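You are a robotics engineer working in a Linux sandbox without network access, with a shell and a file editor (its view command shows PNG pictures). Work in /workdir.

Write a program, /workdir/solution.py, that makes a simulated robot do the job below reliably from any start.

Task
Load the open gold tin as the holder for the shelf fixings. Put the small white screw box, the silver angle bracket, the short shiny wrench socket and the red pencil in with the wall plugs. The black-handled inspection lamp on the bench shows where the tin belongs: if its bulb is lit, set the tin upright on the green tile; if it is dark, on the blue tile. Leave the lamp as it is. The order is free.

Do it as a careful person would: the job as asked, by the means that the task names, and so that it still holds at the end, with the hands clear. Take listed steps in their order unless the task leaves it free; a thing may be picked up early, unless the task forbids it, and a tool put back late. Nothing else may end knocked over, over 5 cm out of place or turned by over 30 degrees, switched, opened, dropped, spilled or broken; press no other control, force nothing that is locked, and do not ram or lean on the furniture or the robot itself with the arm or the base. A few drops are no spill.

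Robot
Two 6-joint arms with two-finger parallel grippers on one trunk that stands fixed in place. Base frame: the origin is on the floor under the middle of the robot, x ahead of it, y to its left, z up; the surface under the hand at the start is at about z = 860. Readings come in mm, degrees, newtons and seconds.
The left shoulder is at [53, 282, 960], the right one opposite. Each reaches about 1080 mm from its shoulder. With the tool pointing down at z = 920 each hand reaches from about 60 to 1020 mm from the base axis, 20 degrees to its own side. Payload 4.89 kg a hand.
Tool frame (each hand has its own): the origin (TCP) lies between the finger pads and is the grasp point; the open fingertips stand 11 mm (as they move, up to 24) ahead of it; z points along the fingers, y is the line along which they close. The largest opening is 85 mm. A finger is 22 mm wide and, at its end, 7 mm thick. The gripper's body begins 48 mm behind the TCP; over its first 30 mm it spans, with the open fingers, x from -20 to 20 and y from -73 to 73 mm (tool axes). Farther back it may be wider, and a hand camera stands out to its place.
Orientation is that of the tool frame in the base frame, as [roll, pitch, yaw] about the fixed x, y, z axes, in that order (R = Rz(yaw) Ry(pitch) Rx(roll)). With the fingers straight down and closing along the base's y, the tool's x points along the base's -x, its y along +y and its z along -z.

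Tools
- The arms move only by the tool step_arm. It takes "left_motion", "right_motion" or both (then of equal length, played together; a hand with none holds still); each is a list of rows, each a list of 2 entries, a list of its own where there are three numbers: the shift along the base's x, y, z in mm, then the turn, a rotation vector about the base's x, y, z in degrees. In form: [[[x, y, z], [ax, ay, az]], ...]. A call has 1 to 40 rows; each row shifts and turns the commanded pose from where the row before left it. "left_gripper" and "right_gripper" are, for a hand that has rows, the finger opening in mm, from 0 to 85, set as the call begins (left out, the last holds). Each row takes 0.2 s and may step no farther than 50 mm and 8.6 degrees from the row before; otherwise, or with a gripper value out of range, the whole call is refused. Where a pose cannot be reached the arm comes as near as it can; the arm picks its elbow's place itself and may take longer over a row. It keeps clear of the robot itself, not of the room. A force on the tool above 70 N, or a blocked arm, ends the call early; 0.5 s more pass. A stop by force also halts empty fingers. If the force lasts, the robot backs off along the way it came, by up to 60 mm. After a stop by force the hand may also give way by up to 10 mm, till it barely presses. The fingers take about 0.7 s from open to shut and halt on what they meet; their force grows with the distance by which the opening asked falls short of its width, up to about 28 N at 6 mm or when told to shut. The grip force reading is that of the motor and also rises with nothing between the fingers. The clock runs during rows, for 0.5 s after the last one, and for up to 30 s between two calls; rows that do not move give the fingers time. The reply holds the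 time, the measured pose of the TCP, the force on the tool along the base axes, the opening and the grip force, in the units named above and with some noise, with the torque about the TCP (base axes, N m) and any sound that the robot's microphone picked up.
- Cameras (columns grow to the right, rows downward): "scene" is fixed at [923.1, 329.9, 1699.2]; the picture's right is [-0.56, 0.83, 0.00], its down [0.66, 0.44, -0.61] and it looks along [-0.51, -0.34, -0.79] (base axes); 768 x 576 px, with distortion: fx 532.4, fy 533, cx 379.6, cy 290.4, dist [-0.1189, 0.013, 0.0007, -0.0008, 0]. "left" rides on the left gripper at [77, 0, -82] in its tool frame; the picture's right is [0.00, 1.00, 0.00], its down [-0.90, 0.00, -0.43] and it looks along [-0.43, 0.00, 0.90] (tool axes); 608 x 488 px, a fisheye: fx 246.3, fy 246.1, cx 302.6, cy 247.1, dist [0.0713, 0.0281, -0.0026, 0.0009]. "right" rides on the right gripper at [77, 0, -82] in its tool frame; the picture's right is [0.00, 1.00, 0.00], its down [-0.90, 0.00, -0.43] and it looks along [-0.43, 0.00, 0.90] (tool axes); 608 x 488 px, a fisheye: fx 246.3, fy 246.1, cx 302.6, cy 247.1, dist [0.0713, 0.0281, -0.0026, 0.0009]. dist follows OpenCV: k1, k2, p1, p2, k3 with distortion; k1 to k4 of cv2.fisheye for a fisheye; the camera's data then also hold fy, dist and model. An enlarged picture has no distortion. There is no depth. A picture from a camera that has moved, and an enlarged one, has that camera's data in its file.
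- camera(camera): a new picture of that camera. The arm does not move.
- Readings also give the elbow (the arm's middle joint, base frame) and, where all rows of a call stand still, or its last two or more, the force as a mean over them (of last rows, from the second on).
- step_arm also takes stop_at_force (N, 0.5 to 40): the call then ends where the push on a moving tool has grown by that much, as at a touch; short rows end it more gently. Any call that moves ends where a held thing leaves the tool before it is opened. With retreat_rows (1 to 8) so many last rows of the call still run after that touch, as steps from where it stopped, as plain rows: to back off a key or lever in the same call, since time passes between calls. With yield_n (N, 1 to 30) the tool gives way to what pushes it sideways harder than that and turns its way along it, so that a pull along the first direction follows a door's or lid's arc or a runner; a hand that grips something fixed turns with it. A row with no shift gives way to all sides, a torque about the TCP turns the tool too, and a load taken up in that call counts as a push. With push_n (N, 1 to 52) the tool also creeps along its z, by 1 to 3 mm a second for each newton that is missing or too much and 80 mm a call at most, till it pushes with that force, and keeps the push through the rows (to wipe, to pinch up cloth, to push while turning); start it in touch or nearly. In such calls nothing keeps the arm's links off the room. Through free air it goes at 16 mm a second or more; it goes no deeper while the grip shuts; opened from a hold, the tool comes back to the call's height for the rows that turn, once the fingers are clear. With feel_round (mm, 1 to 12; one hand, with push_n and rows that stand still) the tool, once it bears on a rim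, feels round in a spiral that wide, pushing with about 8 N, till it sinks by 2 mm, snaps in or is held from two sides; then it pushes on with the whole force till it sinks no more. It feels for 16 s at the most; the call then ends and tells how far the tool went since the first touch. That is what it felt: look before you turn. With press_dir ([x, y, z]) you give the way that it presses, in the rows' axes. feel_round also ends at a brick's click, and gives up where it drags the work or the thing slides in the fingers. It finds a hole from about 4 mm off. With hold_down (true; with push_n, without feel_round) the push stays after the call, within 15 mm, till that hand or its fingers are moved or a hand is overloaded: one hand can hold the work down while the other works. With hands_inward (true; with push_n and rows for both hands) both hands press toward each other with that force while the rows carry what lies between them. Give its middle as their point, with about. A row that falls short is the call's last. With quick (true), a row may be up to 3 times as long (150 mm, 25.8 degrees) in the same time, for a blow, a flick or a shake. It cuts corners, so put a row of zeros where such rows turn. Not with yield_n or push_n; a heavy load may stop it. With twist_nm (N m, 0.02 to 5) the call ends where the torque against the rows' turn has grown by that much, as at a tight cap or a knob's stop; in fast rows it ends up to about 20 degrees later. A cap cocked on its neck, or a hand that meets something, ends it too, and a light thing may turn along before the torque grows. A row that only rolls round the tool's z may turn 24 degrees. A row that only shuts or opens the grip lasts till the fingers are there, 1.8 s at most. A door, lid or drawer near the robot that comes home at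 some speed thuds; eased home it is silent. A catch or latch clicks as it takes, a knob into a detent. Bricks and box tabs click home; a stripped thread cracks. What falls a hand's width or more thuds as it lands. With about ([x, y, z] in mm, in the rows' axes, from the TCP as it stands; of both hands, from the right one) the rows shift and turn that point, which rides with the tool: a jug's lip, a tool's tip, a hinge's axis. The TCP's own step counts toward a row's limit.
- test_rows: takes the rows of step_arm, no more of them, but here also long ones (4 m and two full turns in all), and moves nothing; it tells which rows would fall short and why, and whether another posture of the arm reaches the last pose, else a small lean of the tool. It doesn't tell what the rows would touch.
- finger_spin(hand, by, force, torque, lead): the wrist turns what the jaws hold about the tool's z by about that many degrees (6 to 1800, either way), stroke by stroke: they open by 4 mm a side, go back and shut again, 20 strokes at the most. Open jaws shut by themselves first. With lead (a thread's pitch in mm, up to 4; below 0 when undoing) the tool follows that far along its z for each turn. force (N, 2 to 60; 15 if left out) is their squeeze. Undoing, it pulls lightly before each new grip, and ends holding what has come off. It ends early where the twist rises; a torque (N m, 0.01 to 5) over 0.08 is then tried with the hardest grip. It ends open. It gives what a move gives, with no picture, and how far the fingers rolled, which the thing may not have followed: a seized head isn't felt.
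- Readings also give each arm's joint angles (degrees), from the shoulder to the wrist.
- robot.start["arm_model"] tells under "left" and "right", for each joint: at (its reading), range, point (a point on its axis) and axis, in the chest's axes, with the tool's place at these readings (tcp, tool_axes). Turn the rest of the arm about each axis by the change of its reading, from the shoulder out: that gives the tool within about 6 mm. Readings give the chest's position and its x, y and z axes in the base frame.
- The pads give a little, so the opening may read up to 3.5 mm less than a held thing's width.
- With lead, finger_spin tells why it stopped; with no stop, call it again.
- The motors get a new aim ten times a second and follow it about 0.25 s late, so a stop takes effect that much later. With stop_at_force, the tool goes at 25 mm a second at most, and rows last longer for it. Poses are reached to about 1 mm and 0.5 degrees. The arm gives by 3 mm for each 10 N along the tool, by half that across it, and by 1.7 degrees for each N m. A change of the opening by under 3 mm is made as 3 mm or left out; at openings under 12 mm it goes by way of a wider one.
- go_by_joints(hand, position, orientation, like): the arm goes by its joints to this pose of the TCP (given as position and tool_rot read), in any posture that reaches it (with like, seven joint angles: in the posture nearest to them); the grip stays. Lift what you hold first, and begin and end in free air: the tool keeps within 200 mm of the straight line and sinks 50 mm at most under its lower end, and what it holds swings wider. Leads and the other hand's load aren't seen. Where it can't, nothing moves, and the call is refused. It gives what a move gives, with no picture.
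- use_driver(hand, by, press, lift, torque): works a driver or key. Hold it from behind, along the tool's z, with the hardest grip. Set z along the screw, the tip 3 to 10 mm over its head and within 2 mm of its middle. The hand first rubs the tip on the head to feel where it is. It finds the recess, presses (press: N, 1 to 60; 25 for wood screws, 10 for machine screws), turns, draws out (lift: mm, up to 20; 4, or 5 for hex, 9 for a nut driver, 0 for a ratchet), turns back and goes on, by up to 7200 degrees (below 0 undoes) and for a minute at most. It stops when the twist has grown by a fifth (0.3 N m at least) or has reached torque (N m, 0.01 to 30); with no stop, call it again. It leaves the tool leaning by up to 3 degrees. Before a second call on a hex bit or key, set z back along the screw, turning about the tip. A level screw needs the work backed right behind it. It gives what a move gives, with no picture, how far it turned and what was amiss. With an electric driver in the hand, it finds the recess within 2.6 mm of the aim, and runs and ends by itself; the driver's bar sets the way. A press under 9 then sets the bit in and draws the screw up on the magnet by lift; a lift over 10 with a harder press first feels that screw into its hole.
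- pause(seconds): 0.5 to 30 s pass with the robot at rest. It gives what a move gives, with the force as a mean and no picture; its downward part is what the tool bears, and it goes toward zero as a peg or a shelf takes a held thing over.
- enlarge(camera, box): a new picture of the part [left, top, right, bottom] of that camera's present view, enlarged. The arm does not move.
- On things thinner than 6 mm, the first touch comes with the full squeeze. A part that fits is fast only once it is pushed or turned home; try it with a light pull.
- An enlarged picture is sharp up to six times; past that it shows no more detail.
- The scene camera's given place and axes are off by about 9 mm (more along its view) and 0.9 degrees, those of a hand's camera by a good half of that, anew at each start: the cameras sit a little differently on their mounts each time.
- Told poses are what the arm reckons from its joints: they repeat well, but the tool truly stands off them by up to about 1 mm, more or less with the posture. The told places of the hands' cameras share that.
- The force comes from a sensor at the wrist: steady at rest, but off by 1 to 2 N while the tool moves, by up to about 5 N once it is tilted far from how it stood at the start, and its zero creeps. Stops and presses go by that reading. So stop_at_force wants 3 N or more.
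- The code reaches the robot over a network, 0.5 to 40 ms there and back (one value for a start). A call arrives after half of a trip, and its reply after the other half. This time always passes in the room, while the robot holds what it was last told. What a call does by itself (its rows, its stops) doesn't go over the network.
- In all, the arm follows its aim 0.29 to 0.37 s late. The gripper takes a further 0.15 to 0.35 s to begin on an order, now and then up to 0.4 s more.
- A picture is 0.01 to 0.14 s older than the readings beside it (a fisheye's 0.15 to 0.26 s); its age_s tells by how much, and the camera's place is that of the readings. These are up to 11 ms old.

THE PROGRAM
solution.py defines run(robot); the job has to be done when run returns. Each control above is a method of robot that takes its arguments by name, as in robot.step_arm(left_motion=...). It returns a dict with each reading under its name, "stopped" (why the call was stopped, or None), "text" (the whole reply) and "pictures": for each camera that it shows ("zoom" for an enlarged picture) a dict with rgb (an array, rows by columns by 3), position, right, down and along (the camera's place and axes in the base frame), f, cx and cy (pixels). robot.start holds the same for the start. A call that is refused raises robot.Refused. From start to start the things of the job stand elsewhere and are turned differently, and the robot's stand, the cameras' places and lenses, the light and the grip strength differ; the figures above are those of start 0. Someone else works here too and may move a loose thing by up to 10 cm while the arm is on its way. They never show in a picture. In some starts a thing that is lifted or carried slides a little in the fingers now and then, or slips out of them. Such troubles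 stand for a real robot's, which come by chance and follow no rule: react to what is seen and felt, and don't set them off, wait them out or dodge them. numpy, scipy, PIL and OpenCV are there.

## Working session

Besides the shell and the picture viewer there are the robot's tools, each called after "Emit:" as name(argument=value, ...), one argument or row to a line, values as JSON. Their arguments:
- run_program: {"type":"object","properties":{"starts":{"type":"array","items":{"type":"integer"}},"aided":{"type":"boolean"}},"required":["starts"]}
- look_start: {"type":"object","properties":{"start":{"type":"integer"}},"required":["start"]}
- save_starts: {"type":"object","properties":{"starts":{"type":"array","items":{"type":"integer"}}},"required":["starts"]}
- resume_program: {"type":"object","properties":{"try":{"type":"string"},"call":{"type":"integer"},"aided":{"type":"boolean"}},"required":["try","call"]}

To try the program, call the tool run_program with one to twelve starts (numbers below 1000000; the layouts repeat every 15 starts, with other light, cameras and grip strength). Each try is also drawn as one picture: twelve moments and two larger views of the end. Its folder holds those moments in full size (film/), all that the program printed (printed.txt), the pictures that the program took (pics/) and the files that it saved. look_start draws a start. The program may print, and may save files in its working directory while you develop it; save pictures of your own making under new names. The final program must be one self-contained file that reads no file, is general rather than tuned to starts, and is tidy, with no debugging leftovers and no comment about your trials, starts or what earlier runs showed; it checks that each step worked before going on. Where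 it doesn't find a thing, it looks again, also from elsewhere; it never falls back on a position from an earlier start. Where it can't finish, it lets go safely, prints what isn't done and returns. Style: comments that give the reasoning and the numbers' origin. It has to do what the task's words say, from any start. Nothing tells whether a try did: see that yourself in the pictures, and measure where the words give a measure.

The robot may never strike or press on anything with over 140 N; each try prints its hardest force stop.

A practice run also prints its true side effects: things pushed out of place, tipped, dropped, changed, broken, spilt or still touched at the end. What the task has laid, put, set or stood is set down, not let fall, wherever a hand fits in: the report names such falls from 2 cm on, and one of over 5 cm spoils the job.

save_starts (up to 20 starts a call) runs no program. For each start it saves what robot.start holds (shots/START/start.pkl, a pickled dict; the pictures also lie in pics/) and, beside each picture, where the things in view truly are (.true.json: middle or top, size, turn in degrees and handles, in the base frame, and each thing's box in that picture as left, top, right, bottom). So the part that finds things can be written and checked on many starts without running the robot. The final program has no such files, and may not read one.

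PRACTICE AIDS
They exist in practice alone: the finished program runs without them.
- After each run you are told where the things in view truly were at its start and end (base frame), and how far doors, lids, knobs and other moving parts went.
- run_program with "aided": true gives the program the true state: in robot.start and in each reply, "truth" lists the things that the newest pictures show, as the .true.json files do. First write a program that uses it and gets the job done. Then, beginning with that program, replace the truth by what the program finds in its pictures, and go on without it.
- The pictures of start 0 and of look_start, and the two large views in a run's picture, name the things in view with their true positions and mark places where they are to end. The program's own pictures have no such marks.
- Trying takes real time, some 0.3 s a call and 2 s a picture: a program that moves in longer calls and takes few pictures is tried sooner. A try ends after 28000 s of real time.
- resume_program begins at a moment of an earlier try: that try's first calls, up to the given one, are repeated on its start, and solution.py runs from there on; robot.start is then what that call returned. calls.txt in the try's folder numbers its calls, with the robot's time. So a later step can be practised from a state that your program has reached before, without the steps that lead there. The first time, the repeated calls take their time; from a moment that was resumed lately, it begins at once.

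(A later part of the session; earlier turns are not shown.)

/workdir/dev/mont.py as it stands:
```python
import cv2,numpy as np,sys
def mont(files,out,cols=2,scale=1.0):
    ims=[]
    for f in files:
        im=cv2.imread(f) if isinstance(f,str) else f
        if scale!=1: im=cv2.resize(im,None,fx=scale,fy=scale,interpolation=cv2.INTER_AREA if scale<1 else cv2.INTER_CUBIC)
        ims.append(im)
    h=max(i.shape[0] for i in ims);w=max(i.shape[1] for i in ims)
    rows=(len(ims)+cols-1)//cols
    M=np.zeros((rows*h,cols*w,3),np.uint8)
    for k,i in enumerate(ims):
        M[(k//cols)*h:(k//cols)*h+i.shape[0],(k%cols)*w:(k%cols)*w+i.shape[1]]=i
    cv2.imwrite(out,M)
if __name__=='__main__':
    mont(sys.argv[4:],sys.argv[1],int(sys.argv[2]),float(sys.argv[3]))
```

View /workdir/dev/m0.png

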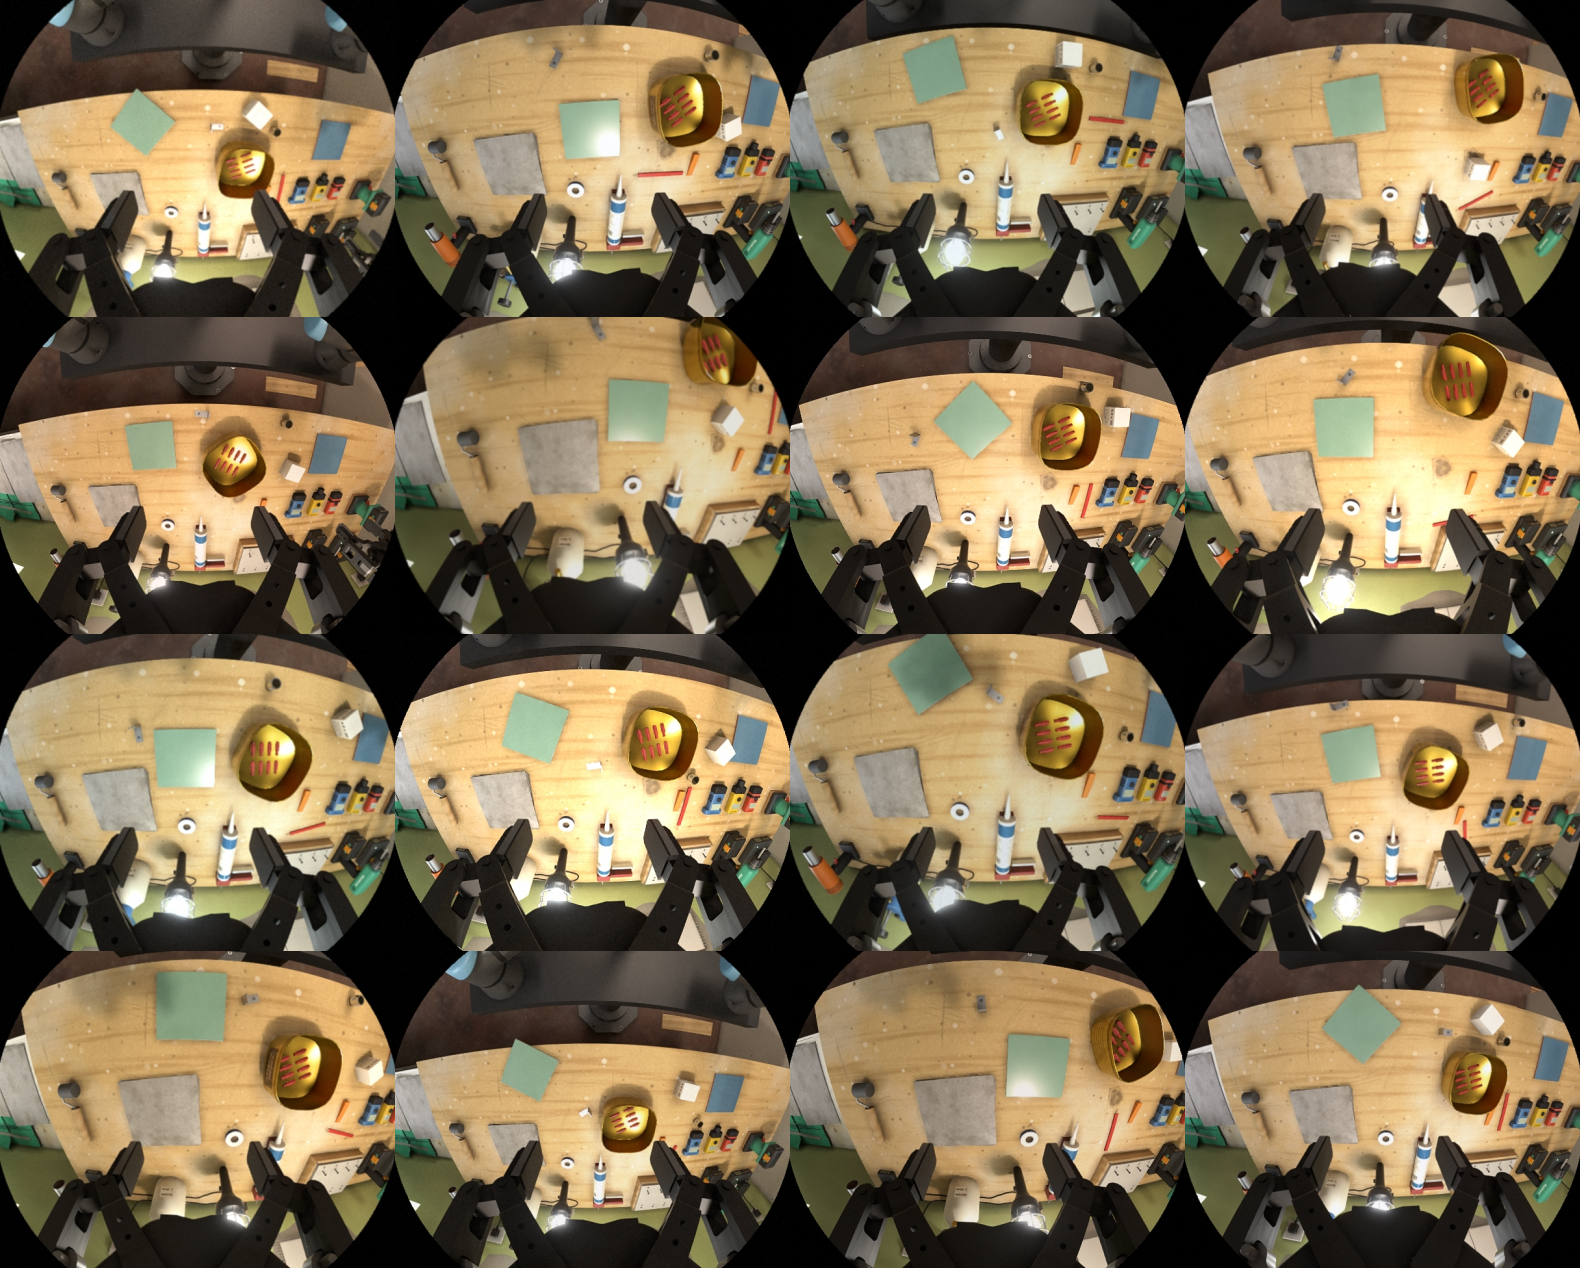

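Emit:
save_starts(
  starts=[1001,2002,3003,4004,5005,6006,7007,8008,9009,10010,111111,222223,333335,444447,555559,666661,777773,888885,999997,123456],
)

```text
shots/1001: start.pkl, pics/000_scene.true.json, pics/000_right.true.json, pics/000_left.true.json
shots/2002: start.pkl, pics/000_scene.true.json, pics/000_right.true.json, pics/000_left.true.json
shots/3003: start.pkl, pics/000_scene.true.json, pics/000_right.true.json, pics/000_left.true.json
shots/4004: start.pkl, pics/000_scene.true.json, pics/000_right.true.json, pics/000_left.true.json
shots/5005: start.pkl, pics/000_scene.true.json, pics/000_right.true.json, pics/000_left.true.json
shots/6006: start.pkl, pics/000_scene.true.json, pics/000_right.true.json, pics/000_left.true.json
shots/7007: start.pkl, pics/000_scene.true.json, pics/000_right.true.json, pics/000_left.true.json
shots/8008: start.pkl, pics/000_scene.true.json, pics/000_right.true.json, pics/000_left.true.json
shots/9009: start.pkl, pics/000_scene.true.json, pics/000_right.true.json, pics/000_left.true.json
shots/10010: start.pkl, pics/000_scene.true.json, pics/000_right.true.json, pics/000_left.true.json
shots/111111: start.pkl, pics/000_scene.true.json, pics/000_right.true.json, pics/000_left.true.json
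shots/222223: start.pkl, pics/000_scene.true.json, pics/000_right.true.json, pics/000_left.true.json
shots/333335: start.pkl, pics/000_scene.true.json, pics/000_right.true.json, pics/000_left.true.json
shots/444447: start.pkl, pics/000_scene.true.json, pics/000_right.true.json, pics/000_left.true.json
shots/555559: start.pkl, pics/000_scene.true.json, pics/000_right.true.json, pics/000_left.true.json
shots/666661: start.pkl, pics/000_scene.true.json, pics/000_right.true.json, pics/000_left.true.json
shots/777773: start.pkl, pics/000_scene.true.json, pics/000_right.true.json, pics/000_left.true.json
shots/888885: start.pkl, pics/000_scene.true.json, pics/000_right.true.json, pics/000_left.true.json
shots/999997: start.pkl, pics/000_scene.true.json, pics/000_right.true.json, pics/000_left.true.json
shots/123456: start.pkl, pics/000_scene.true.json, pics/000_right.true.json, pics/000_left.true.json
```

```bash
cd /workdir; grep -o '{"name": "inspection lamp[^}]*}' shots/3/pics/*.true.json; grep -o '{"name": "wall plug[^}]*}' shots/2/pics/*.true.json | head -20; python3 - <<'E'
import pickle
for s in range(20):
    st=pickle.load(open(f'shots/{s}/start.pkl','rb'))
    print(s,[(c,p['rgb'].shape[:2],p['f'],p['cx'],p['cy'],p.get('model'),p.get('dist').tolist()) for c,p in st['pictures'].items()][:2], st['pictures']['scene']['position'], (st['pictures']['left']['position']-st['left_position']).round(1),st['pictures']['left']['along'])
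E
```

```text
shots/3/pics/000_left.true.json:{"name": "inspection lamp", "centre": [870.0, -240.0, 989.0], "size": [86.0, 82.0, 258.0], "yaw": 180.0, "tilt": 0, "foot_top_z": [860.0, 1118.0], "box": [138, 392, 163, 433]}
shots/3/pics/000_right.true.json:{"name": "inspection lamp", "centre": [870.0, -240.0, 989.0], "size": [86.0, 82.0, 258.0], "yaw": 180.0, "tilt": 0, "foot_top_z": [860.0, 1118.0], "box": [281, 334, 331, 411]}
shots/3/pics/000_scene.true.json:{"name": "inspection lamp", "centre": [870.0, -240.0, 989.0], "size": [86.0, 82.0, 258.0], "yaw": 180.0, "tilt": 0, "foot_top_z": [860.0, 1118.0], "box": [24, 216, 113, 322]}
shots/2/pics/000_left.true.json:{"name": "wall plug", "centre": [404.0, -27.0, 868.0], "size": [36.0, 11.0, 8.0], "yaw": 118.0, "tilt": 22, "foot_top_z": [862.0, 873.0], "box": [141, 131, 158, 146]}
shots/2/pics/000_left.true.json:{"name": "wall plug", "centre": [423.0, -17.0, 868.0], "size": [36.0, 11.0, 8.0], "yaw": 118.0, "tilt": 22, "foot_top_z": [862.0, 873.0], "box": [147, 141, 163, 155]}
shots/2/pics/000_left.true.json:{"name": "wall plug", "centre": [443.0, -6.0, 868.0], "size": [36.0, 11.0, 8.0], "yaw": 118.0, "tilt": 22, "foot_top_z": [862.0, 873.0], "box": [153, 151, 170, 165]}
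shots/2/pics/000_left.true.json:{"name": "wall plug", "centre": [462.0, 4.0, 868.0], "size": [36.0, 11.0, 8.0], "yaw": 118.0, "tilt": 22, "foot_top_z": [862.0, 873.0], "box": [159, 161, 175, 174]}
shots/2/pics/000_right.true.json:{"name": "wall plug", "centre": [404.0, -27.0, 868.0], "size": [36.0, 11.0, 8.0], "yaw": 118.0, "tilt": 22, "foot_top_z": [862.0, 873.0], "box": [362, 153, 383, 166]}
shots/2/pics/000_right.true.json:{"name": "wall plug", "centre": [423.0, -17.0, 868.0], "size": [36.0, 11.0, 8.0], "yaw": 118.0, "tilt": 22, "foot_top_z": [862.0, 873.0], "box": [367, 163, 386, 177]}
shots/2/pics/000_right.true.json:{"name": "wall plug", "centre": [443.0, -6.0, 868.0], "size": [36.0, 11.0, 8.0], "yaw": 118.0, "tilt": 22, "foot_top_z": [862.0, 873.0], "box": [371, 174, 391, 188]}
shots/2/pics/000_right.true.json:{"name": "wall plug", "centre": [462.0, 4.0, 868.0], "size": [36.0, 11.0, 8.0], "yaw": 118.0, "tilt": 22, "foot_top_z": [862.0, 873.0], "box": [375, 184, 394, 197]}
shots/2/pics/000_scene.true.json:{"name": "wall plug", "centre": [404.0, -27.0, 868.0], "size": [36.0, 11.0, 8.0], "yaw": 118.0, "tilt": 22, "foot_top_z": [862.0, 873.0], "box": [373, 403, 393, 424]}
shots/2/pics/000_scene.true.json:{"name": "wall plug", "centre": [423.0, -17.0, 868.0], "size": [36.0, 11.0, 8.0], "yaw": 118.0, "tilt": 22, "foot_top_z": [862.0, 873.0], "box": [385, 412, 404, 433]}
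shots/2/pics/000_scene.true.json:{"name": "wall plug", "centre": [443.0, -6.0, 868.0], "size": [36.0, 11.0, 8.0], "yaw": 118.0, "tilt": 22, "foot_top_z": [862.0, 873.0], "box": [397, 420, 417, 442]}
shots/2/pics/000_scene.true.json:{"name": "wall plug", "centre": [462.0, 4.0, 868.0], "size": [36.0, 11.0, 8.0], "yaw": 118.0, "tilt": 22, "foot_top_z": [862.0, 873.0], "box": [409, 429, 429, 447]}
0 [('scene', (576, 768), 532.4, 379.6, 290.4, 'radial', [-0.1189, 0.013, 0.0007, -0.0008, 0.0]), ('right', (488, 608), 246.3, 302.6, 247.1, 'fisheye', [0.0713, 0.0281, -0.0026, 0.0009])] [ 923.1  329.9 1699.2] [-77.6  -0.3  81.6] [ 0.4298  0.0011 -0.9029]
1 [('scene', (576, 768), 679.0, 379.6, 290.4, 'radial', [-0.1189, 0.013, 0.0007, -0.0008, 0.0]), ('right', (488, 608), 246.3, 302.6, 247.1, 'fisheye', [0.0713, 0.0281, -0.0026, 0.0009])] [ 380.4 -705.  1491.7] [-77.3   0.4  81.4] [ 4.312e-01  4.000e-04 -9.023e-01]
2 [('scene', (576, 768), 642.0, 379.6, 290.4, 'radial', [-0.1189, 0.013, 0.0007, -0.0008, 0.0]), ('right', (488, 608), 246.3, 302.6, 247.1, 'fisheye', [0.0713, 0.0281, -0.0026, 0.0009])] [ 831.8 -196.9 1720. ] [-76.7  -0.3  81.5] [ 0.431  -0.0024 -0.9023]
3 [('scene', (576, 768), 550.2, 379.6, 290.4, 'radial', [-0.1189, 0.013, 0.0007, -0.0008, 0.0]), ('right', (488, 608), 246.3, 302.6, 247.1, 'fisheye', [0.0713, 0.0281, -0.0026, 0.0009])] [ 710.6  536.7 1727.6] [-76.4   0.1  81.3] [ 4.307e-01 -3.000e-04 -9.024e-01]
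4 [('scene', (576, 768), 661.4, 379.6, 290.4, 'radial', [-0.1189, 0.013, 0.0007, -0.0008, 0.0]), ('right', (488, 608), 246.3, 302.6, 247.1, 'fisheye', [0.0713, 0.0281, -0.0026, 0.0009])] [ 349.4 -742.8 1616.7] [-76.7   0.6  81.4] [ 4.309e-01  5.000e-04 -9.024e-01]
5 [('scene', (576, 768), 697.7, 379.6, 290.4, 'radial', [-0.1189, 0.013, 0.0007, -0.0008, 0.0]), ('right', (488, 608), 246.3, 302.6, 247.1, 'fisheye', [0.0713, 0.0281, -0.0026, 0.0009])] [ 827.4  481.2 2006.5] [-77.   -0.5  81.2] [ 0.4319  0.0018 -0.9019]
6 [('scene', (576, 768), 656.1, 379.6, 290.4, 'radial', [-0.1189, 0.013, 0.0007, -0.0008, 0.0]), ('right', (488, 608), 246.3, 302.6, 247.1, 'fisheye', [0.0713, 0.0281, -0.0026, 0.0009])] [ 828.6 -641.2 1606.7] [-76.2  -0.1  81.2] [ 0.4291  0.0013 -0.9032]
7 [('scene', (576, 768), 646.3, 379.6, 290.4, 'radial', [-0.1189, 0.013, 0.0007, -0.0008, 0.0]), ('right', (488, 608), 246.3, 302.6, 247.1, 'fisheye', [0.0713, 0.0281, -0.0026, 0.0009])] [ 807.5 -475.2 1692.2] [-76.9  -0.4  81.1] [ 4.302e-01  1.000e-04 -9.027e-01]
8 [('scene', (576, 768), 697.7, 379.6, 290.4, 'radial', [-0.1189, 0.013, 0.0007, -0.0008, 0.0]), ('right', (488, 608), 246.3, 302.6, 247.1, 'fisheye', [0.0713, 0.0281, -0.0026, 0.0009])] [  84.8  421.3 1811.5] [-77.1   0.   81.3] [ 0.43   -0.0026 -0.9028]
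9 [('scene', (576, 768), 666.2, 379.6, 290.4, 'radial', [-0.1189, 0.013, 0.0007, -0.0008, 0.0]), ('right', (488, 608), 246.3, 302.6, 247.1, 'fisheye', [0.0713, 0.0281, -0.0026, 0.0009])] [ 789.  -690.6 1514.1] [-76.3  -0.2  81.2] [ 4.320e-01  9.000e-04 -9.019e-01]
10 [('scene', (576, 768), 627.1, 379.6, 290.4, 'radial', [-0.1189, 0.013, 0.0007, -0.0008, 0.0]), ('right', (488, 608), 246.3, 302.6, 247.1, 'fisheye', [0.0713, 0.0281, -0.0026, 0.0009])] [ 378.6  824.5 1589.2] [-77.3  -0.6  81.3] [ 0.4293  0.0018 -0.9031]
11 [('scene', (576, 768), 645.1, 379.6, 290.4, 'radial', [-0.1189, 0.013, 0.0007, -0.0008, 0.0]), ('right', (488, 608), 246.3, 302.6, 247.1, 'fisheye', [0.0713, 0.0281, -0.0026, 0.0009])] [ 775.6 -479.6 1713. ] [-76.7  -0.6  81.2] [ 0.429   0.0011 -0.9033]
12 [('scene', (576, 768), 509.5, 379.6, 290.4, 'radial', [-0.1189, 0.013, 0.0007, -0.0008, 0.0]), ('right', (488, 608), 246.3, 302.6, 247.1, 'fisheye', [0.0713, 0.0281, -0.0026, 0.0009])] [ 839.9  276.2 1826.1] [-76.5   0.8  81.2] [ 0.4294 -0.0011 -0.9031]
13 [('scene', (576, 768), 504.0, 379.6, 290.4, 'radial', [-0.1189, 0.013, 0.0007, -0.0008, 0.0]), ('right', (488, 608), 246.3, 302.6, 247.1, 'fisheye', [0.0713, 0.0281, -0.0026, 0.0009])] [ 682.   457.6 1801.9] [-76.6   0.2  81.3] [ 4.324e-01  4.000e-04 -9.017e-01]
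14 [('scene', (576, 768), 574.6, 379.6, 290.4, 'radial', [-0.1189, 0.013, 0.0007, -0.0008, 0.0]), ('right', (488, 608), 246.3, 302.6, 247.1, 'fisheye', [0.0713, 0.0281, -0.0026, 0.0009])] [ 894.   411.2 1590.9] [-77.6   0.6  81.3] [ 0.4314 -0.0028 -0.9022]
15 [('scene', (576, 768), 572.4, 379.6, 290.4, 'radial', [-0.1189, 0.013, 0.0007, -0.0008, 0.0]), ('right', (488, 608), 246.3, 302.6, 247.1, 'fisheye', [0.0713, 0.0281, -0.0026, 0.0009])] [ 724.9  625.5 1554.7] [-76.7   0.6  81.3] [ 4.298e-01  5.000e-04 -9.029e-01]
16 [('scene', (576, 768), 576.1, 379.6, 290.4, 'radial', [-0.1189, 0.013, 0.0007, -0.0008, 0.0]), ('right', (488, 608), 246.3, 302.6, 247.1, 'fisheye', [0.0713, 0.0281, -0.0026, 0.0009])] [ 897.3  -83.4 1709.5] [-77.3  -0.5  81.3] [ 4.300e-01  3.000e-04 -9.028e-01]
17 [('scene', (576, 768), 576.2, 379.6, 290.4, 'radial', [-0.1189, 0.013, 0.0007, -0.0008, 0.0]), ('right', (488, 608), 246.3, 302.6, 247.1, 'fisheye', [0.0713, 0.0281, -0.0026, 0.0009])] [ 711.1  494.6 1611.1] [-76.1   0.8  81.2] [ 0.4298 -0.003  -0.9029]
18 [('scene', (576, 768), 643.9, 379.6, 290.4, 'radial', [-0.1189, 0.013, 0.0007, -0.0008, 0.0]), ('right', (488, 608), 246.3, 302.6, 247.1, 'fisheye', [0.0713, 0.0281, -0.0026, 0.0009])] [ 776.5 -702.8 1675. ] [-76.1   0.1  81.6] [ 0.4288 -0.0023 -0.9034]
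19 [('scene', (576, 768), 697.7, 379.6, 290.4, 'radial', [-0.1189, 0.013, 0.0007, -0.0008, 0.0]), ('right', (488, 608), 246.3, 302.6, 247.1, 'fisheye', [0.0713, 0.0281, -0.0026, 0.0009])] [  434.1 -1023.5  1801.7] [-76.4  -0.2  81.2] [ 0.4294 -0.0011 -0.9031]
```

```bash
cd /workdir; python3 dev/mont.py dev/m0.png 5 0.5 $(for i in 1001 2002 3003 4004 5005 6006 7007 8008 9009 10010 111111 222223 333335 444447 555559 666661 777773 888885 999997 123456; do echo shots/$i/pics/000_left.png; done)
```

```text
(no output)
```

View /workdir/dev/m0.png

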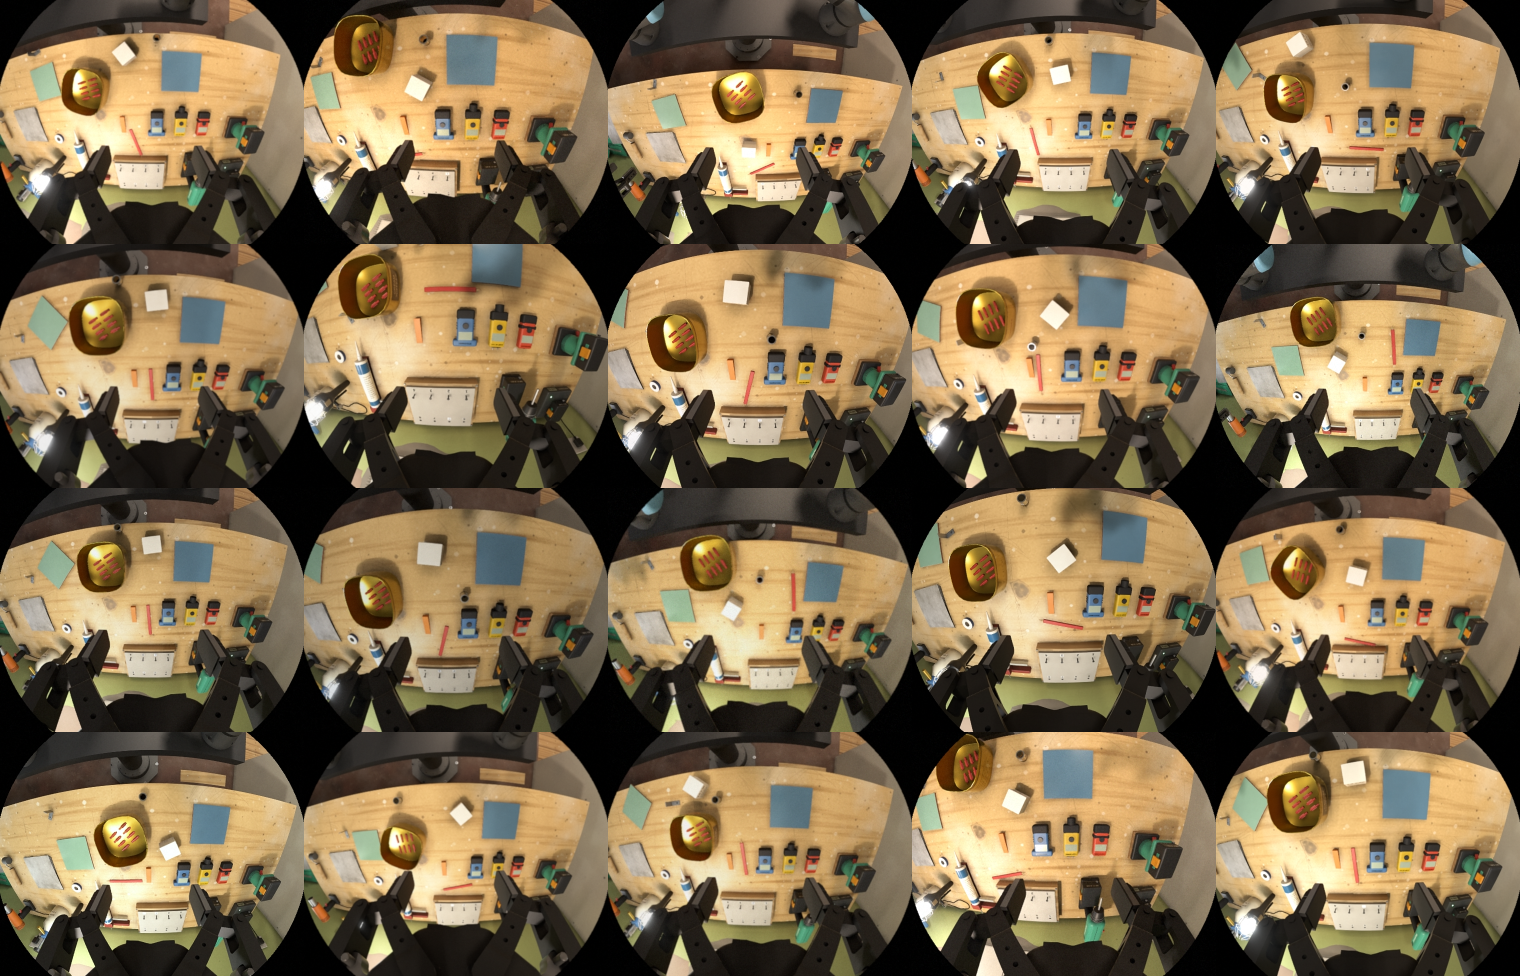

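```bash
cd /workdir; cat > solution.py <<'E'
import numpy as np, pickle, time, os
from scipy.spatial.transform import Rotation as Rot
DOWN=np.diag([-1.,1,-1])
def Rh(psi,tilt=0): return Rot.from_euler('z',psi,degrees=True).as_matrix()@Rot.from_euler('y',tilt,degrees=True).as_matrix()@DOWN
class A:
    def __init__(s,robot):
        s.r=robot; s.last=robot.start; s.log=[]
    def pose(s,h): return np.array(s.last[h+'_position']),Rot.from_euler('xyz',s.last[h+'_tool_rot'],degrees=True).as_matrix()
    def rows(s,h,p,R,step=40):
        p0,R0=s.pose(h); d=np.array(p)-p0; rv=Rot.from_matrix(R@R0.T).as_rotvec(degrees=True)
        n=int(max(1,np.ceil(np.linalg.norm(d)/step),np.ceil(np.linalg.norm(rv)/8)))
        return [[(d/n).tolist(),(rv/n).tolist()]]*n
    def go(s,h,p,R,step=40,**k):
        t=time.time()
        s.last=s.r.step_arm(**{h+'_motion':s.rows(h,p,R,step)+[[[0,0,0],[0,0,0]]]},**k)
        print('go',h,p,s.last[h+'_position'],s.last[h+'_tool_rot'],s.last[h+'_ft_force'],s.last['stopped'],list(s.last.get('pictures',{})),s.last['t'],round(time.time()-t,2))
    def pic(s,c,tag,box=None):
        t=time.time()
        r=s.r.camera(camera=c) if box is None else s.r.enlarge(camera=c,box=box)
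        print('pic',tag,list(r.keys()),{k:{kk:(vv if kk!='rgb' else vv.shape) for kk,vv in v.items()} for k,v in r['pictures'].items()},round(time.time()-t,2))
        s.log.append((tag,c,dict(r),{k:v for k,v in s.last.items() if k!='pictures'}))
        return r
def run(robot):
    a=A(robot)
    print(os.getcwd(), [m for m in dir(robot) if not m.startswith('_')])
    print(robot.test_rows(left_motion=[[[-200,-700,-250],[0,0,0]],[[100,-100,0],[0,0,0]]]))
    print(robot.test_rows(left_motion=[[[0,0,-100],[0,0,90]],[[0,0,0],[0,0,100]]]))
    print(robot.test_rows(left_motion=[[[0,0,-100],[0,0,20]]]))
    a.go('right',[400,-450,1200],Rh(0))
    print(a.last['text'])
    print(a.pic('scene','s0')['text'])
    print(a.pic('scene','grip',[430,200,630,380])['text'])
    for k,(p,psi,tilt) in enumerate([([520,180,1200],0,15),([500,150,1120],80,15),([500,150,1120],-80,15),([550,200,1050],0,0)]):
        a.go('left',p,Rh(psi,tilt)); a.pic('left','cal%d'%k)
    for nm,p in [('tin',[535,27,1040]),('box',[361,50,1000]),('socket',[411,120,1000]),('bracket',[406,-60,1000]),('pencil',[650,205,980])]:
        a.go('left',p,Rh(0)); a.pic('left',nm); a.pic('left',nm+'z',[182,60,422,300])
    a.go('left',[500,150,1100],Rh(0))
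    a.go('right',[500,-150,1130],Rh(90,-50)); a.pic('right','side'); a.pic('right','sidez',[182,100,422,340])
    a.go('left',[500,150,1100],Rh(-90),left_gripper=85); a.pic('right','frontz',[182,100,422,340])
    a.go('left',[500,150,1100],Rh(-90),left_gripper=30);a.r.pause(seconds=1); a.pic('right','front30z',[182,100,422,340])
    a.go('right',[600,-240,1150],Rh(0,-30)); a.pic('right','lamp'); a.pic('right','lampz',[182,100,422,340])
    pickle.dump(a.log,open('log.pkl','wb'))
E
```

```text
(no output)
```

Emit:
run_program(
  starts=[0],
  aided=true,
)

```text
start 0: the program ran to its end; ended at 41 s after 41 calls; force stops 0; side effects: none; picture: runs/003_start0/film.png
truly, at the start (base frame, mm): screw box middle [361.0, 50.0, 886.0], turned 142.0 degrees; toffee tin middle [535.0, 27.0, 899.0], turned 174.0 degrees; angle bracket middle [406.0, -60.0, 880.0], turned 90.0 degrees; 20 mm wrench socket middle [411.0, 120.0, 878.0], turned -110.0 degrees; carpenter's pencil middle [650.0, 205.0, 863.0], turned -175.0 degrees; wall tile middle [394.0, -288.0, 863.0], turned 137.0 degrees; stud finder button middle [642.0, 290.0, 891.0], slid to -0.0 (shut 0.0, open 3.0); stud finder middle [650.0, 290.0, 874.0], turned -90.0 degrees; damp meter button middle [642.0, 390.0, 891.0], slid to -0.0 (shut 0.0, open 3.0); damp meter middle [646.0, 390.0, 874.0], turned -90.0 degrees; levelling wedge middle [660.0, 145.0, 868.0], turned -180.0 degrees; wall tile middle [440.0, 380.0, 863.0], turned -180.0 degrees; wall plug middle [558.0, 63.0, 868.0], turned 112.0 degrees; wall plug middle [537.0, 55.0, 868.0], turned 112.0 degrees; laser measure button middle [642.0, 490.0, 891.0], slid to -0.0 (shut 0.0, open 3.0); wall plug middle [517.0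, 47.0, 868.0], turned 112.0 degrees
truly, at the end (base frame, mm): screw box middle [361.0, 50.0, 886.0], turned 142.0 degrees; toffee tin middle [535.0, 27.0, 899.0], turned 174.0 degrees; angle bracket middle [406.0, -60.0, 880.0], turned 90.0 degrees; 20 mm wrench socket middle [411.0, 120.0, 878.0], turned -110.0 degrees; carpenter's pencil middle [650.0, 205.0, 863.0], turned -175.0 degrees; wall tile middle [394.0, -288.0, 863.0], turned 137.0 degrees; wall plug middle [537.0, 55.0, 868.0], turned 112.0 degrees; wall plug middle [558.0, 63.0, 868.0], turned 112.0 degrees; wall plug middle [517.0, 47.0, 868.0], turned 112.0 degrees; wall plug middle [496.0, 38.0, 868.0], turned 112.0 degrees; wall plug middle [556.0, 9.0, 868.0], turned 112.0 degrees; levelling wedge middle [660.0, 145.0, 868.0], turned -180.0 degrees; wall plug middle [576.0, 17.0, 868.0], turned 112.0 degrees; wall plug middle [536.0, 0.0, 868.0], turned 112.0 degrees; wall plug middle [515.0, -8.0, 868.0], turned 112.0 degrees; stud finder button middle [642.0, 290.0, 891.0], slid to -0.0 (shut 0.0, open 3.0)
truly, parts that move: stud finder button slides from 0 (shut) to 3 (open) mm: -0 at the start, -0 to -0 on the way, -0 at the end; damp meter button slides from 0 (shut) to 3 (open) mm: -0 at the start, -0 to -0 on the way, -0 at the end; laser measure button slides from 0 (shut) to 3 (open) mm: -0 at the start, -0 to -0 on the way, -0 at the end; board screw 3 slides from 0 (shut) to 20 (open) mm: 0 at the start, 0 to 0 on the way, 0 at the end; board screw 2 slides from 0 (shut) to 20 (open) mm: 0 at the start, 0 to 0 on the way, 0 at the end
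 9.678e-01]), 'along': array([-0.0027,  0.9678, -0.2514]), 'f': 246.3, 'cx': 302.6, 'cy': 247.1, 'fy': 246.1, 'dist': array([ 0.0713,  0.0281, -0.0026,  0.0009]), 'model': 'fisheye', 'age_s': 0.191, 'rgb': (488, 608, 3)}} 2.17
pic sidez ['stopped', 'text', '2.15 times; it has an f, cx and cy of its own', 'truth', 'pictures'] {'zoom': {'position': array([ 500. , -261.4, 1123.7]), 'right': array([-1.0e+00, -2.8e-03,  6.0e-04]), 'down': array([-1.000e-04,  2.514e-01,  9.678e-01]), 'along': array([-0.0028,  0.9678, -0.2514]), 'f': 530.5, 'cx': 305.4, 'cy': 379.6, 'age_s': 0.211, 'rgb': (608, 608, 3)}} 2.34
go left [500, 150, 1100] [500.4, 149.6, 1100.3] [179.9, -0.1, 90.2] [0.0, 0.1, -0.3] None [] 35.1 2.81
pic frontz ['stopped', 'text', '2.15 times; it has an f, cx and cy of its own', 'truth', 'pictures'] {'zoom': {'position': array([ 499.8, -261.5, 1123.7]), 'right': array([-1.0e+00, -3.3e-03, -2.0e-04]), 'down': array([-0.0011,  0.2511,  0.9679]), 'along': array([-0.0031,  0.9679, -0.2511]), 'f': 530.5, 'cx': 305.4, 'cy': 379.6, 'age_s': 0.204, 'rgb': (608, 608, 3)}} 1.46
go left [500, 150, 1100] [500.0, 150.2, 1100.3] [179.9, 0.0, 90.2] [-0.1, -0.2, -0.7] None [] 36.3 1.2
pic front30z ['stopped', 'text', '2.15 times; it has an f, cx and cy of its own', 'truth', 'pictures'] {'zoom': {'position': array([ 499.8, -261.5, 1123.7]), 'right': array([-1.0e+00, -3.3e-03, -2.0e-04]), 'down': array([-0.0011,  0.2511,  0.9679]), 'along': array([-0.0031,  0.9679, -0.2511]), 'f': 530.5, 'cx': 305.4, 'cy': 379.6, 'age_s': 0.196, 'rgb': (608, 608, 3)}} 0.99
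go right [600, -240, 1150] [599.4, -240.1, 1149.4] [-180.0, 30.3, -180.0] [0.1, 1.3, 0.2] None [] 41.1 2.93
pic lamp ['stopped', 'text', 'taken', 'truth', 'pictures'] {'right': {'position': array([ 491.2, -240.1, 1181. ]), 'right': array([-1.e-04,  1.e+00,  5.e-04]), 'down': array([ 5.620e-01, -3.000e-04,  8.271e-01]), 'along': array([ 8.271e-01,  3.000e-04, -5.620e-01]), 'f': 246.3, 'cx': 302.6, 'cy': 247.1, 'fy': 246.1, 'dist': array([ 0.0713,  0.0281, -0.0026,  0.0009]), 'model': 'fisheye', 'age_s': 0.212, 'rgb': (488, 608, 3)}} 1.67
pic lampz ['stopped', 'text', '2.15 times; it has an f, cx and cy of its own', 'truth', 'pictures'] {'zoom': {'position': array([ 491.2, -240.1, 1180.9]), 'right': array([-1.e-04,  1.e+00,  4.e-04]), 'down': array([ 5.620e-01, -2.000e-04,  8.271e-01]), 'along': array([ 8.271e-01,  3.000e-04, -5.620e-01]), 'f': 530.5, 'cx': 305.4, 'cy': 379.6, 'age_s': 0.209, 'rgb': (608, 608, 3)}} 1.14
```

```bash
cd /workdir; ls runs/003_start0 runs/003_start0/pics; cut -c1-420 runs/003_start0/printed.txt | grep -v '^pic' | head -60; head -20 runs/003_start0/calls.txt | cut -c1-200
```

```text
runs/003_start0:
calls.txt
film
film.png
log.pkl
pics
printed.txt
solution.py

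runs/003_start0/pics:
000_left.json
000_left.png
000_right.json
000_right.png
000_scene.json
000_scene.png
005_scene.json
005_scene.png
006_zoom.json
006_zoom.png
008_left.json
008_left.png
010_left.json
010_left.png
013_left.json
013_left.png
015_left.json
015_left.png
018_left.json
018_left.png
019_zoom.json
019_zoom.png
021_left.json
021_left.png
022_zoom.json
022_zoom.png
024_left.json
024_left.png
025_zoom.json
025_zoom.png
028_left.json
028_left.png
029_zoom.json
029_zoom.png
031_left.json
031_left.png
032_zoom.json
032_zoom.png
036_right.json
036_right.png
037_zoom.json
037_zoom.png
040_zoom.json
040_zoom.png
043_zoom.json
043_zoom.png
046_right.json
046_right.png
047_zoom.json
047_zoom.png
/workdir/runs/003_start0 ['Refused', 'start']
{'stopped': None, 'text': 'left hand would fall short: row 1, 2 (row 1: the arm would meet the other arm; short by 410.0 mm and 0.0 degrees; no clear posture reaches the last pose from here)', 'left hand would fall short': 'row 1, 2 (row 1: the arm would meet the other arm; short by 410.0 mm and 0.0 degrees; no clear posture reaches the last pose from here)', 'truth': [{'name': 'screw box', 'centre': [361.0, 50.0, 88
{'stopped': None, 'text': 'left hand would fall short: row 2 (row 2: joint 6 at its end (1 is at the shoulder); short by 2.0 mm and 17.0 degrees; another posture of the arm reaches the last pose)', 'left hand would fall short': 'row 2 (row 2: joint 6 at its end (1 is at the shoulder); short by 2.0 mm and 17.0 degrees; another posture of the arm reaches the last pose)', 'truth': [{'name': 'screw box', 'centre': [361.0
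{'stopped': None, 'text': 'every row is in reach', 'every row is in reach': '', 'truth': [{'name': 'screw box', 'centre': [361.0, 50.0, 886.0], 'size': [55.0, 60.0, 52.0], 'yaw': 142.0, 'tilt': 0, 'foot_top_z': [860.0, 912.0]}, {'name': 'toffee tin', 'centre': [535.0, 27.0, 899.0], 'size': [168.0, 168.0, 78.0], 'yaw': 174.0, 'tilt': 0, 'foot_top_z': [860.0, 938.0]}, {'name': 'angle bracket', 'centre': [406.0, -60.0, 
go right [400, -450, 1200] [399.5, -450.3, 1200.2] [-180.0, 0.1, -180.0] [-0.4, 0.0, -0.3] None [] 2.8 2.17
t: 2.8
left_position: [564.8, 259.1, 1181.7]
left_tool_rot: [-180.0, 0.0, 180.0]
left_ft_force: [-0.7, 0.0, 0.0]
left_wrist_torque: [0.0, -0.07, -0.01]
left_width: 85.2
left_grasp_force: 0.1
left_joint angles: [3.0, 3.0, 0.0, 81.2, 84.2, 90.0, 3.1]
left_elbow: [82.0, 412.0, 1384.0]
right_position: [399.5, -450.3, 1200.2]
right_tool_rot: [-180.0, 0.1, -180.0]
right_ft_force: [-0.4, 0.0, -0.3]
right_wrist_torque: [-0.01, -0.05, 0.0]
right_width: 85.2
right_grasp_force: 0.2
right_joint angles: [-28.3, -23.3, 0.0, 99.8, 76.6, 89.9, -28.3]
right_elbow: [-85.0, -334.0, 1350.1]
right joints allow a turn about the tool's z of: [200.0, -140.0]
chest position: [0.0, -0.1, 960.1]
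chest axes: [[1.0, 0.0, 0.0], [0.0, 1.0, 0.0], [0.0, 0.0, 1.0]]
taken
3.10 times; it has an f, cx and cy of its own
go left [520, 180, 1200] [519.7, 180.0, 1200.0] [180.0, -14.9, 180.0] [0.1, 0.3, -0.3] None [] 4.4 1.2
go left [500, 150, 1120] [500.3, 149.9, 1119.7] [-179.9, -15.4, -100.1] [-0.2, 0.0, 0.0] None [] 7.5 2.48
go left [500, 150, 1120] [499.9, 150.1, 1119.6] [179.6, -14.7, 100.2] [-0.7, 0.0, -1.2] None [] 12.5 3.89
go left [550, 200, 1050] [550.3, 199.5, 1050.5] [-179.7, -0.2, 179.9] [-0.1, -0.4, -0.1] None [] 15.6 2.7
go left [535, 27, 1040] [535.3, 27.4, 1039.4] [180.0, 0.5, 179.9] [-0.3, -0.1, 0.0] None [] 17.6 1.74
go left [361, 50, 1000] [360.4, 49.7, 1000.5] [179.9, -0.2, 180.0] [0.4, 0.0, 0.4] None [] 19.6 1.9
go left [411, 120, 1000] [411.2, 120.0, 999.4] [179.9, -0.3, 179.9] [-1.3, -0.2, -0.7] None [] 21.1 1.42
go left [406, -60, 1000] [405.9, -60.2, 1000.3] [-179.9, 0.2, 180.0] [-0.2, 0.0, -0.2] None [] 23.1 1.8
go left [650, 205, 980] [650.2, 205.3, 979.7] [-179.8, 0.2, 180.0] [-0.6, 0.0, -0.3] None [] 26.1 3.07
go left [500, 150, 1100] [500.5, 150.0, 1100.2] [-180.0, -0.2, 180.0] [0.3, -0.8, -0.9] None [] 28.2 2.08
go right [500, -150, 1130] [500.2, -149.8, 1130.3] [-180.0, 49.9, -89.9] [0.8, -0.6, -0.1] None [] 31.8 3.83
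go left [500, 150, 1100] [500.4, 149.6, 1100.3] [179.9, -0.1, 90.2] [0.0, 0.1, -0.3] None [] 35.1 2.81
go left [500, 150, 1100] [500.0, 150.2, 1100.3] [179.9, 0.0, 90.2] [-0.1, -0.2, -0.7] None [] 36.3 1.2
go right [600, -240, 1150] [599.4, -240.1, 1149.4] [-180.0, 30.3, -180.0] [0.1, 1.3, 0.2] None [] 41.1 2.93
1 0.1 s test_rows
2 0.1 s test_rows
3 0.1 s test_rows
4 2.8 s step_arm
5 2.8 s camera
6 2.9 s enlarge
7 4.4 s step_arm
8 4.4 s camera
9 7.5 s step_arm
10 7.5 s camera
11 12.5 s step_arm
12 12.5 s camera
13 15.6 s step_arm
14 15.6 s camera
15 17.6 s step_arm
16 17.6 s camera
17 17.6 s enlarge
18 19.6 s step_arm
19 19.6 s camera
20 19.6 s enlarge
```

View /workdir/runs/003_start0/film.png

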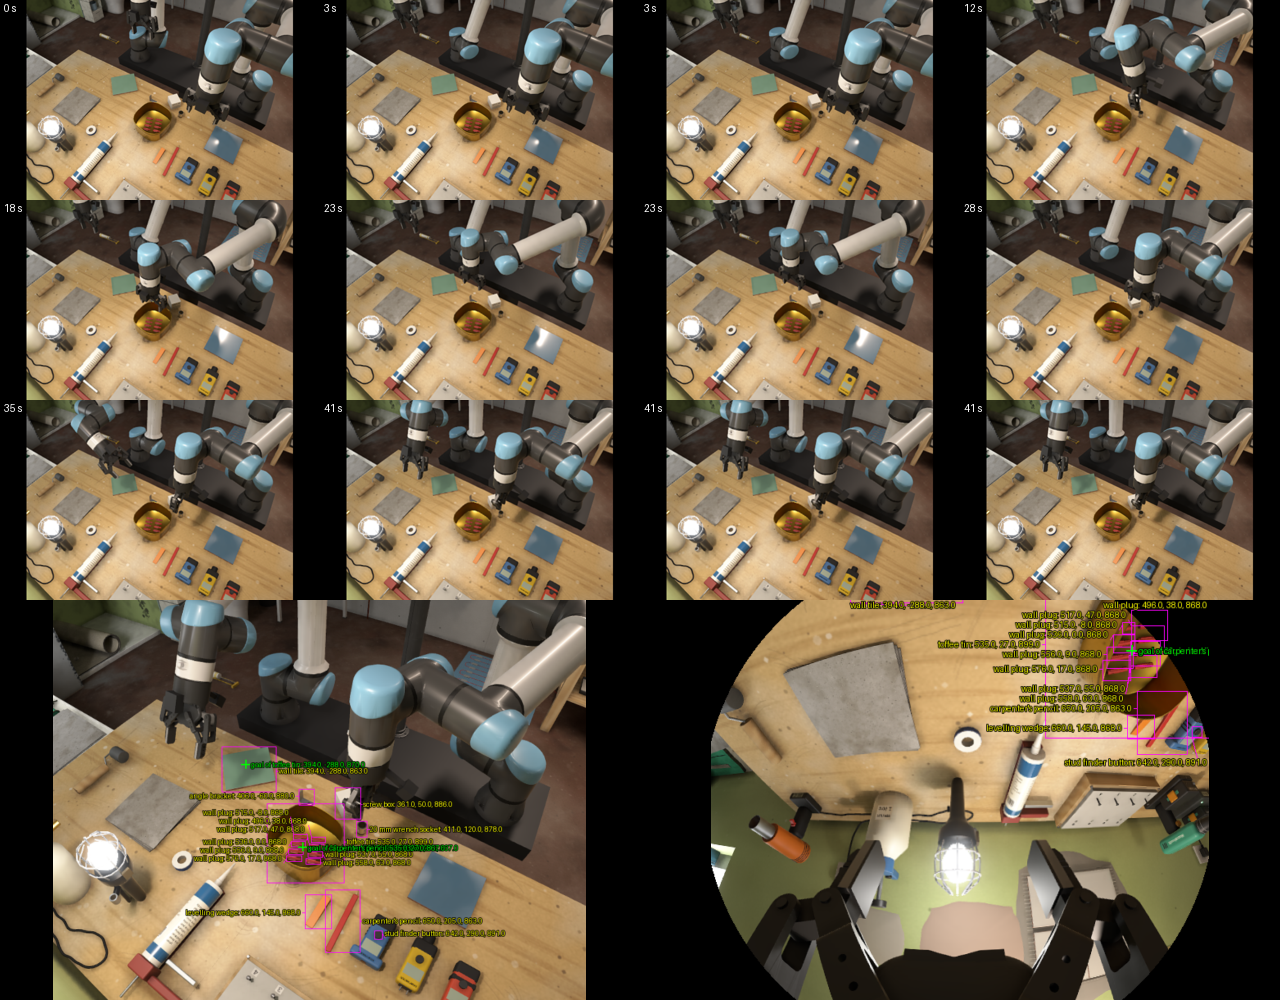

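```bash
cd /workdir/runs/003_start0/pics; python3 /workdir/dev/mont.py /workdir/dev/m0.png 3 0.85 019_zoom.png 022_zoom.png 025_zoom.png 029_zoom.png 032_zoom.png 047_zoom.png 037_zoom.png 040_zoom.png 043_zoom.png; python3 /workdir/dev/mont.py /workdir/dev/m1.png 3 0.85 008_left.png 010_left.png 013_left.png 018_left.png 028_left.png 031_left.png
```

```text
(no output)
```

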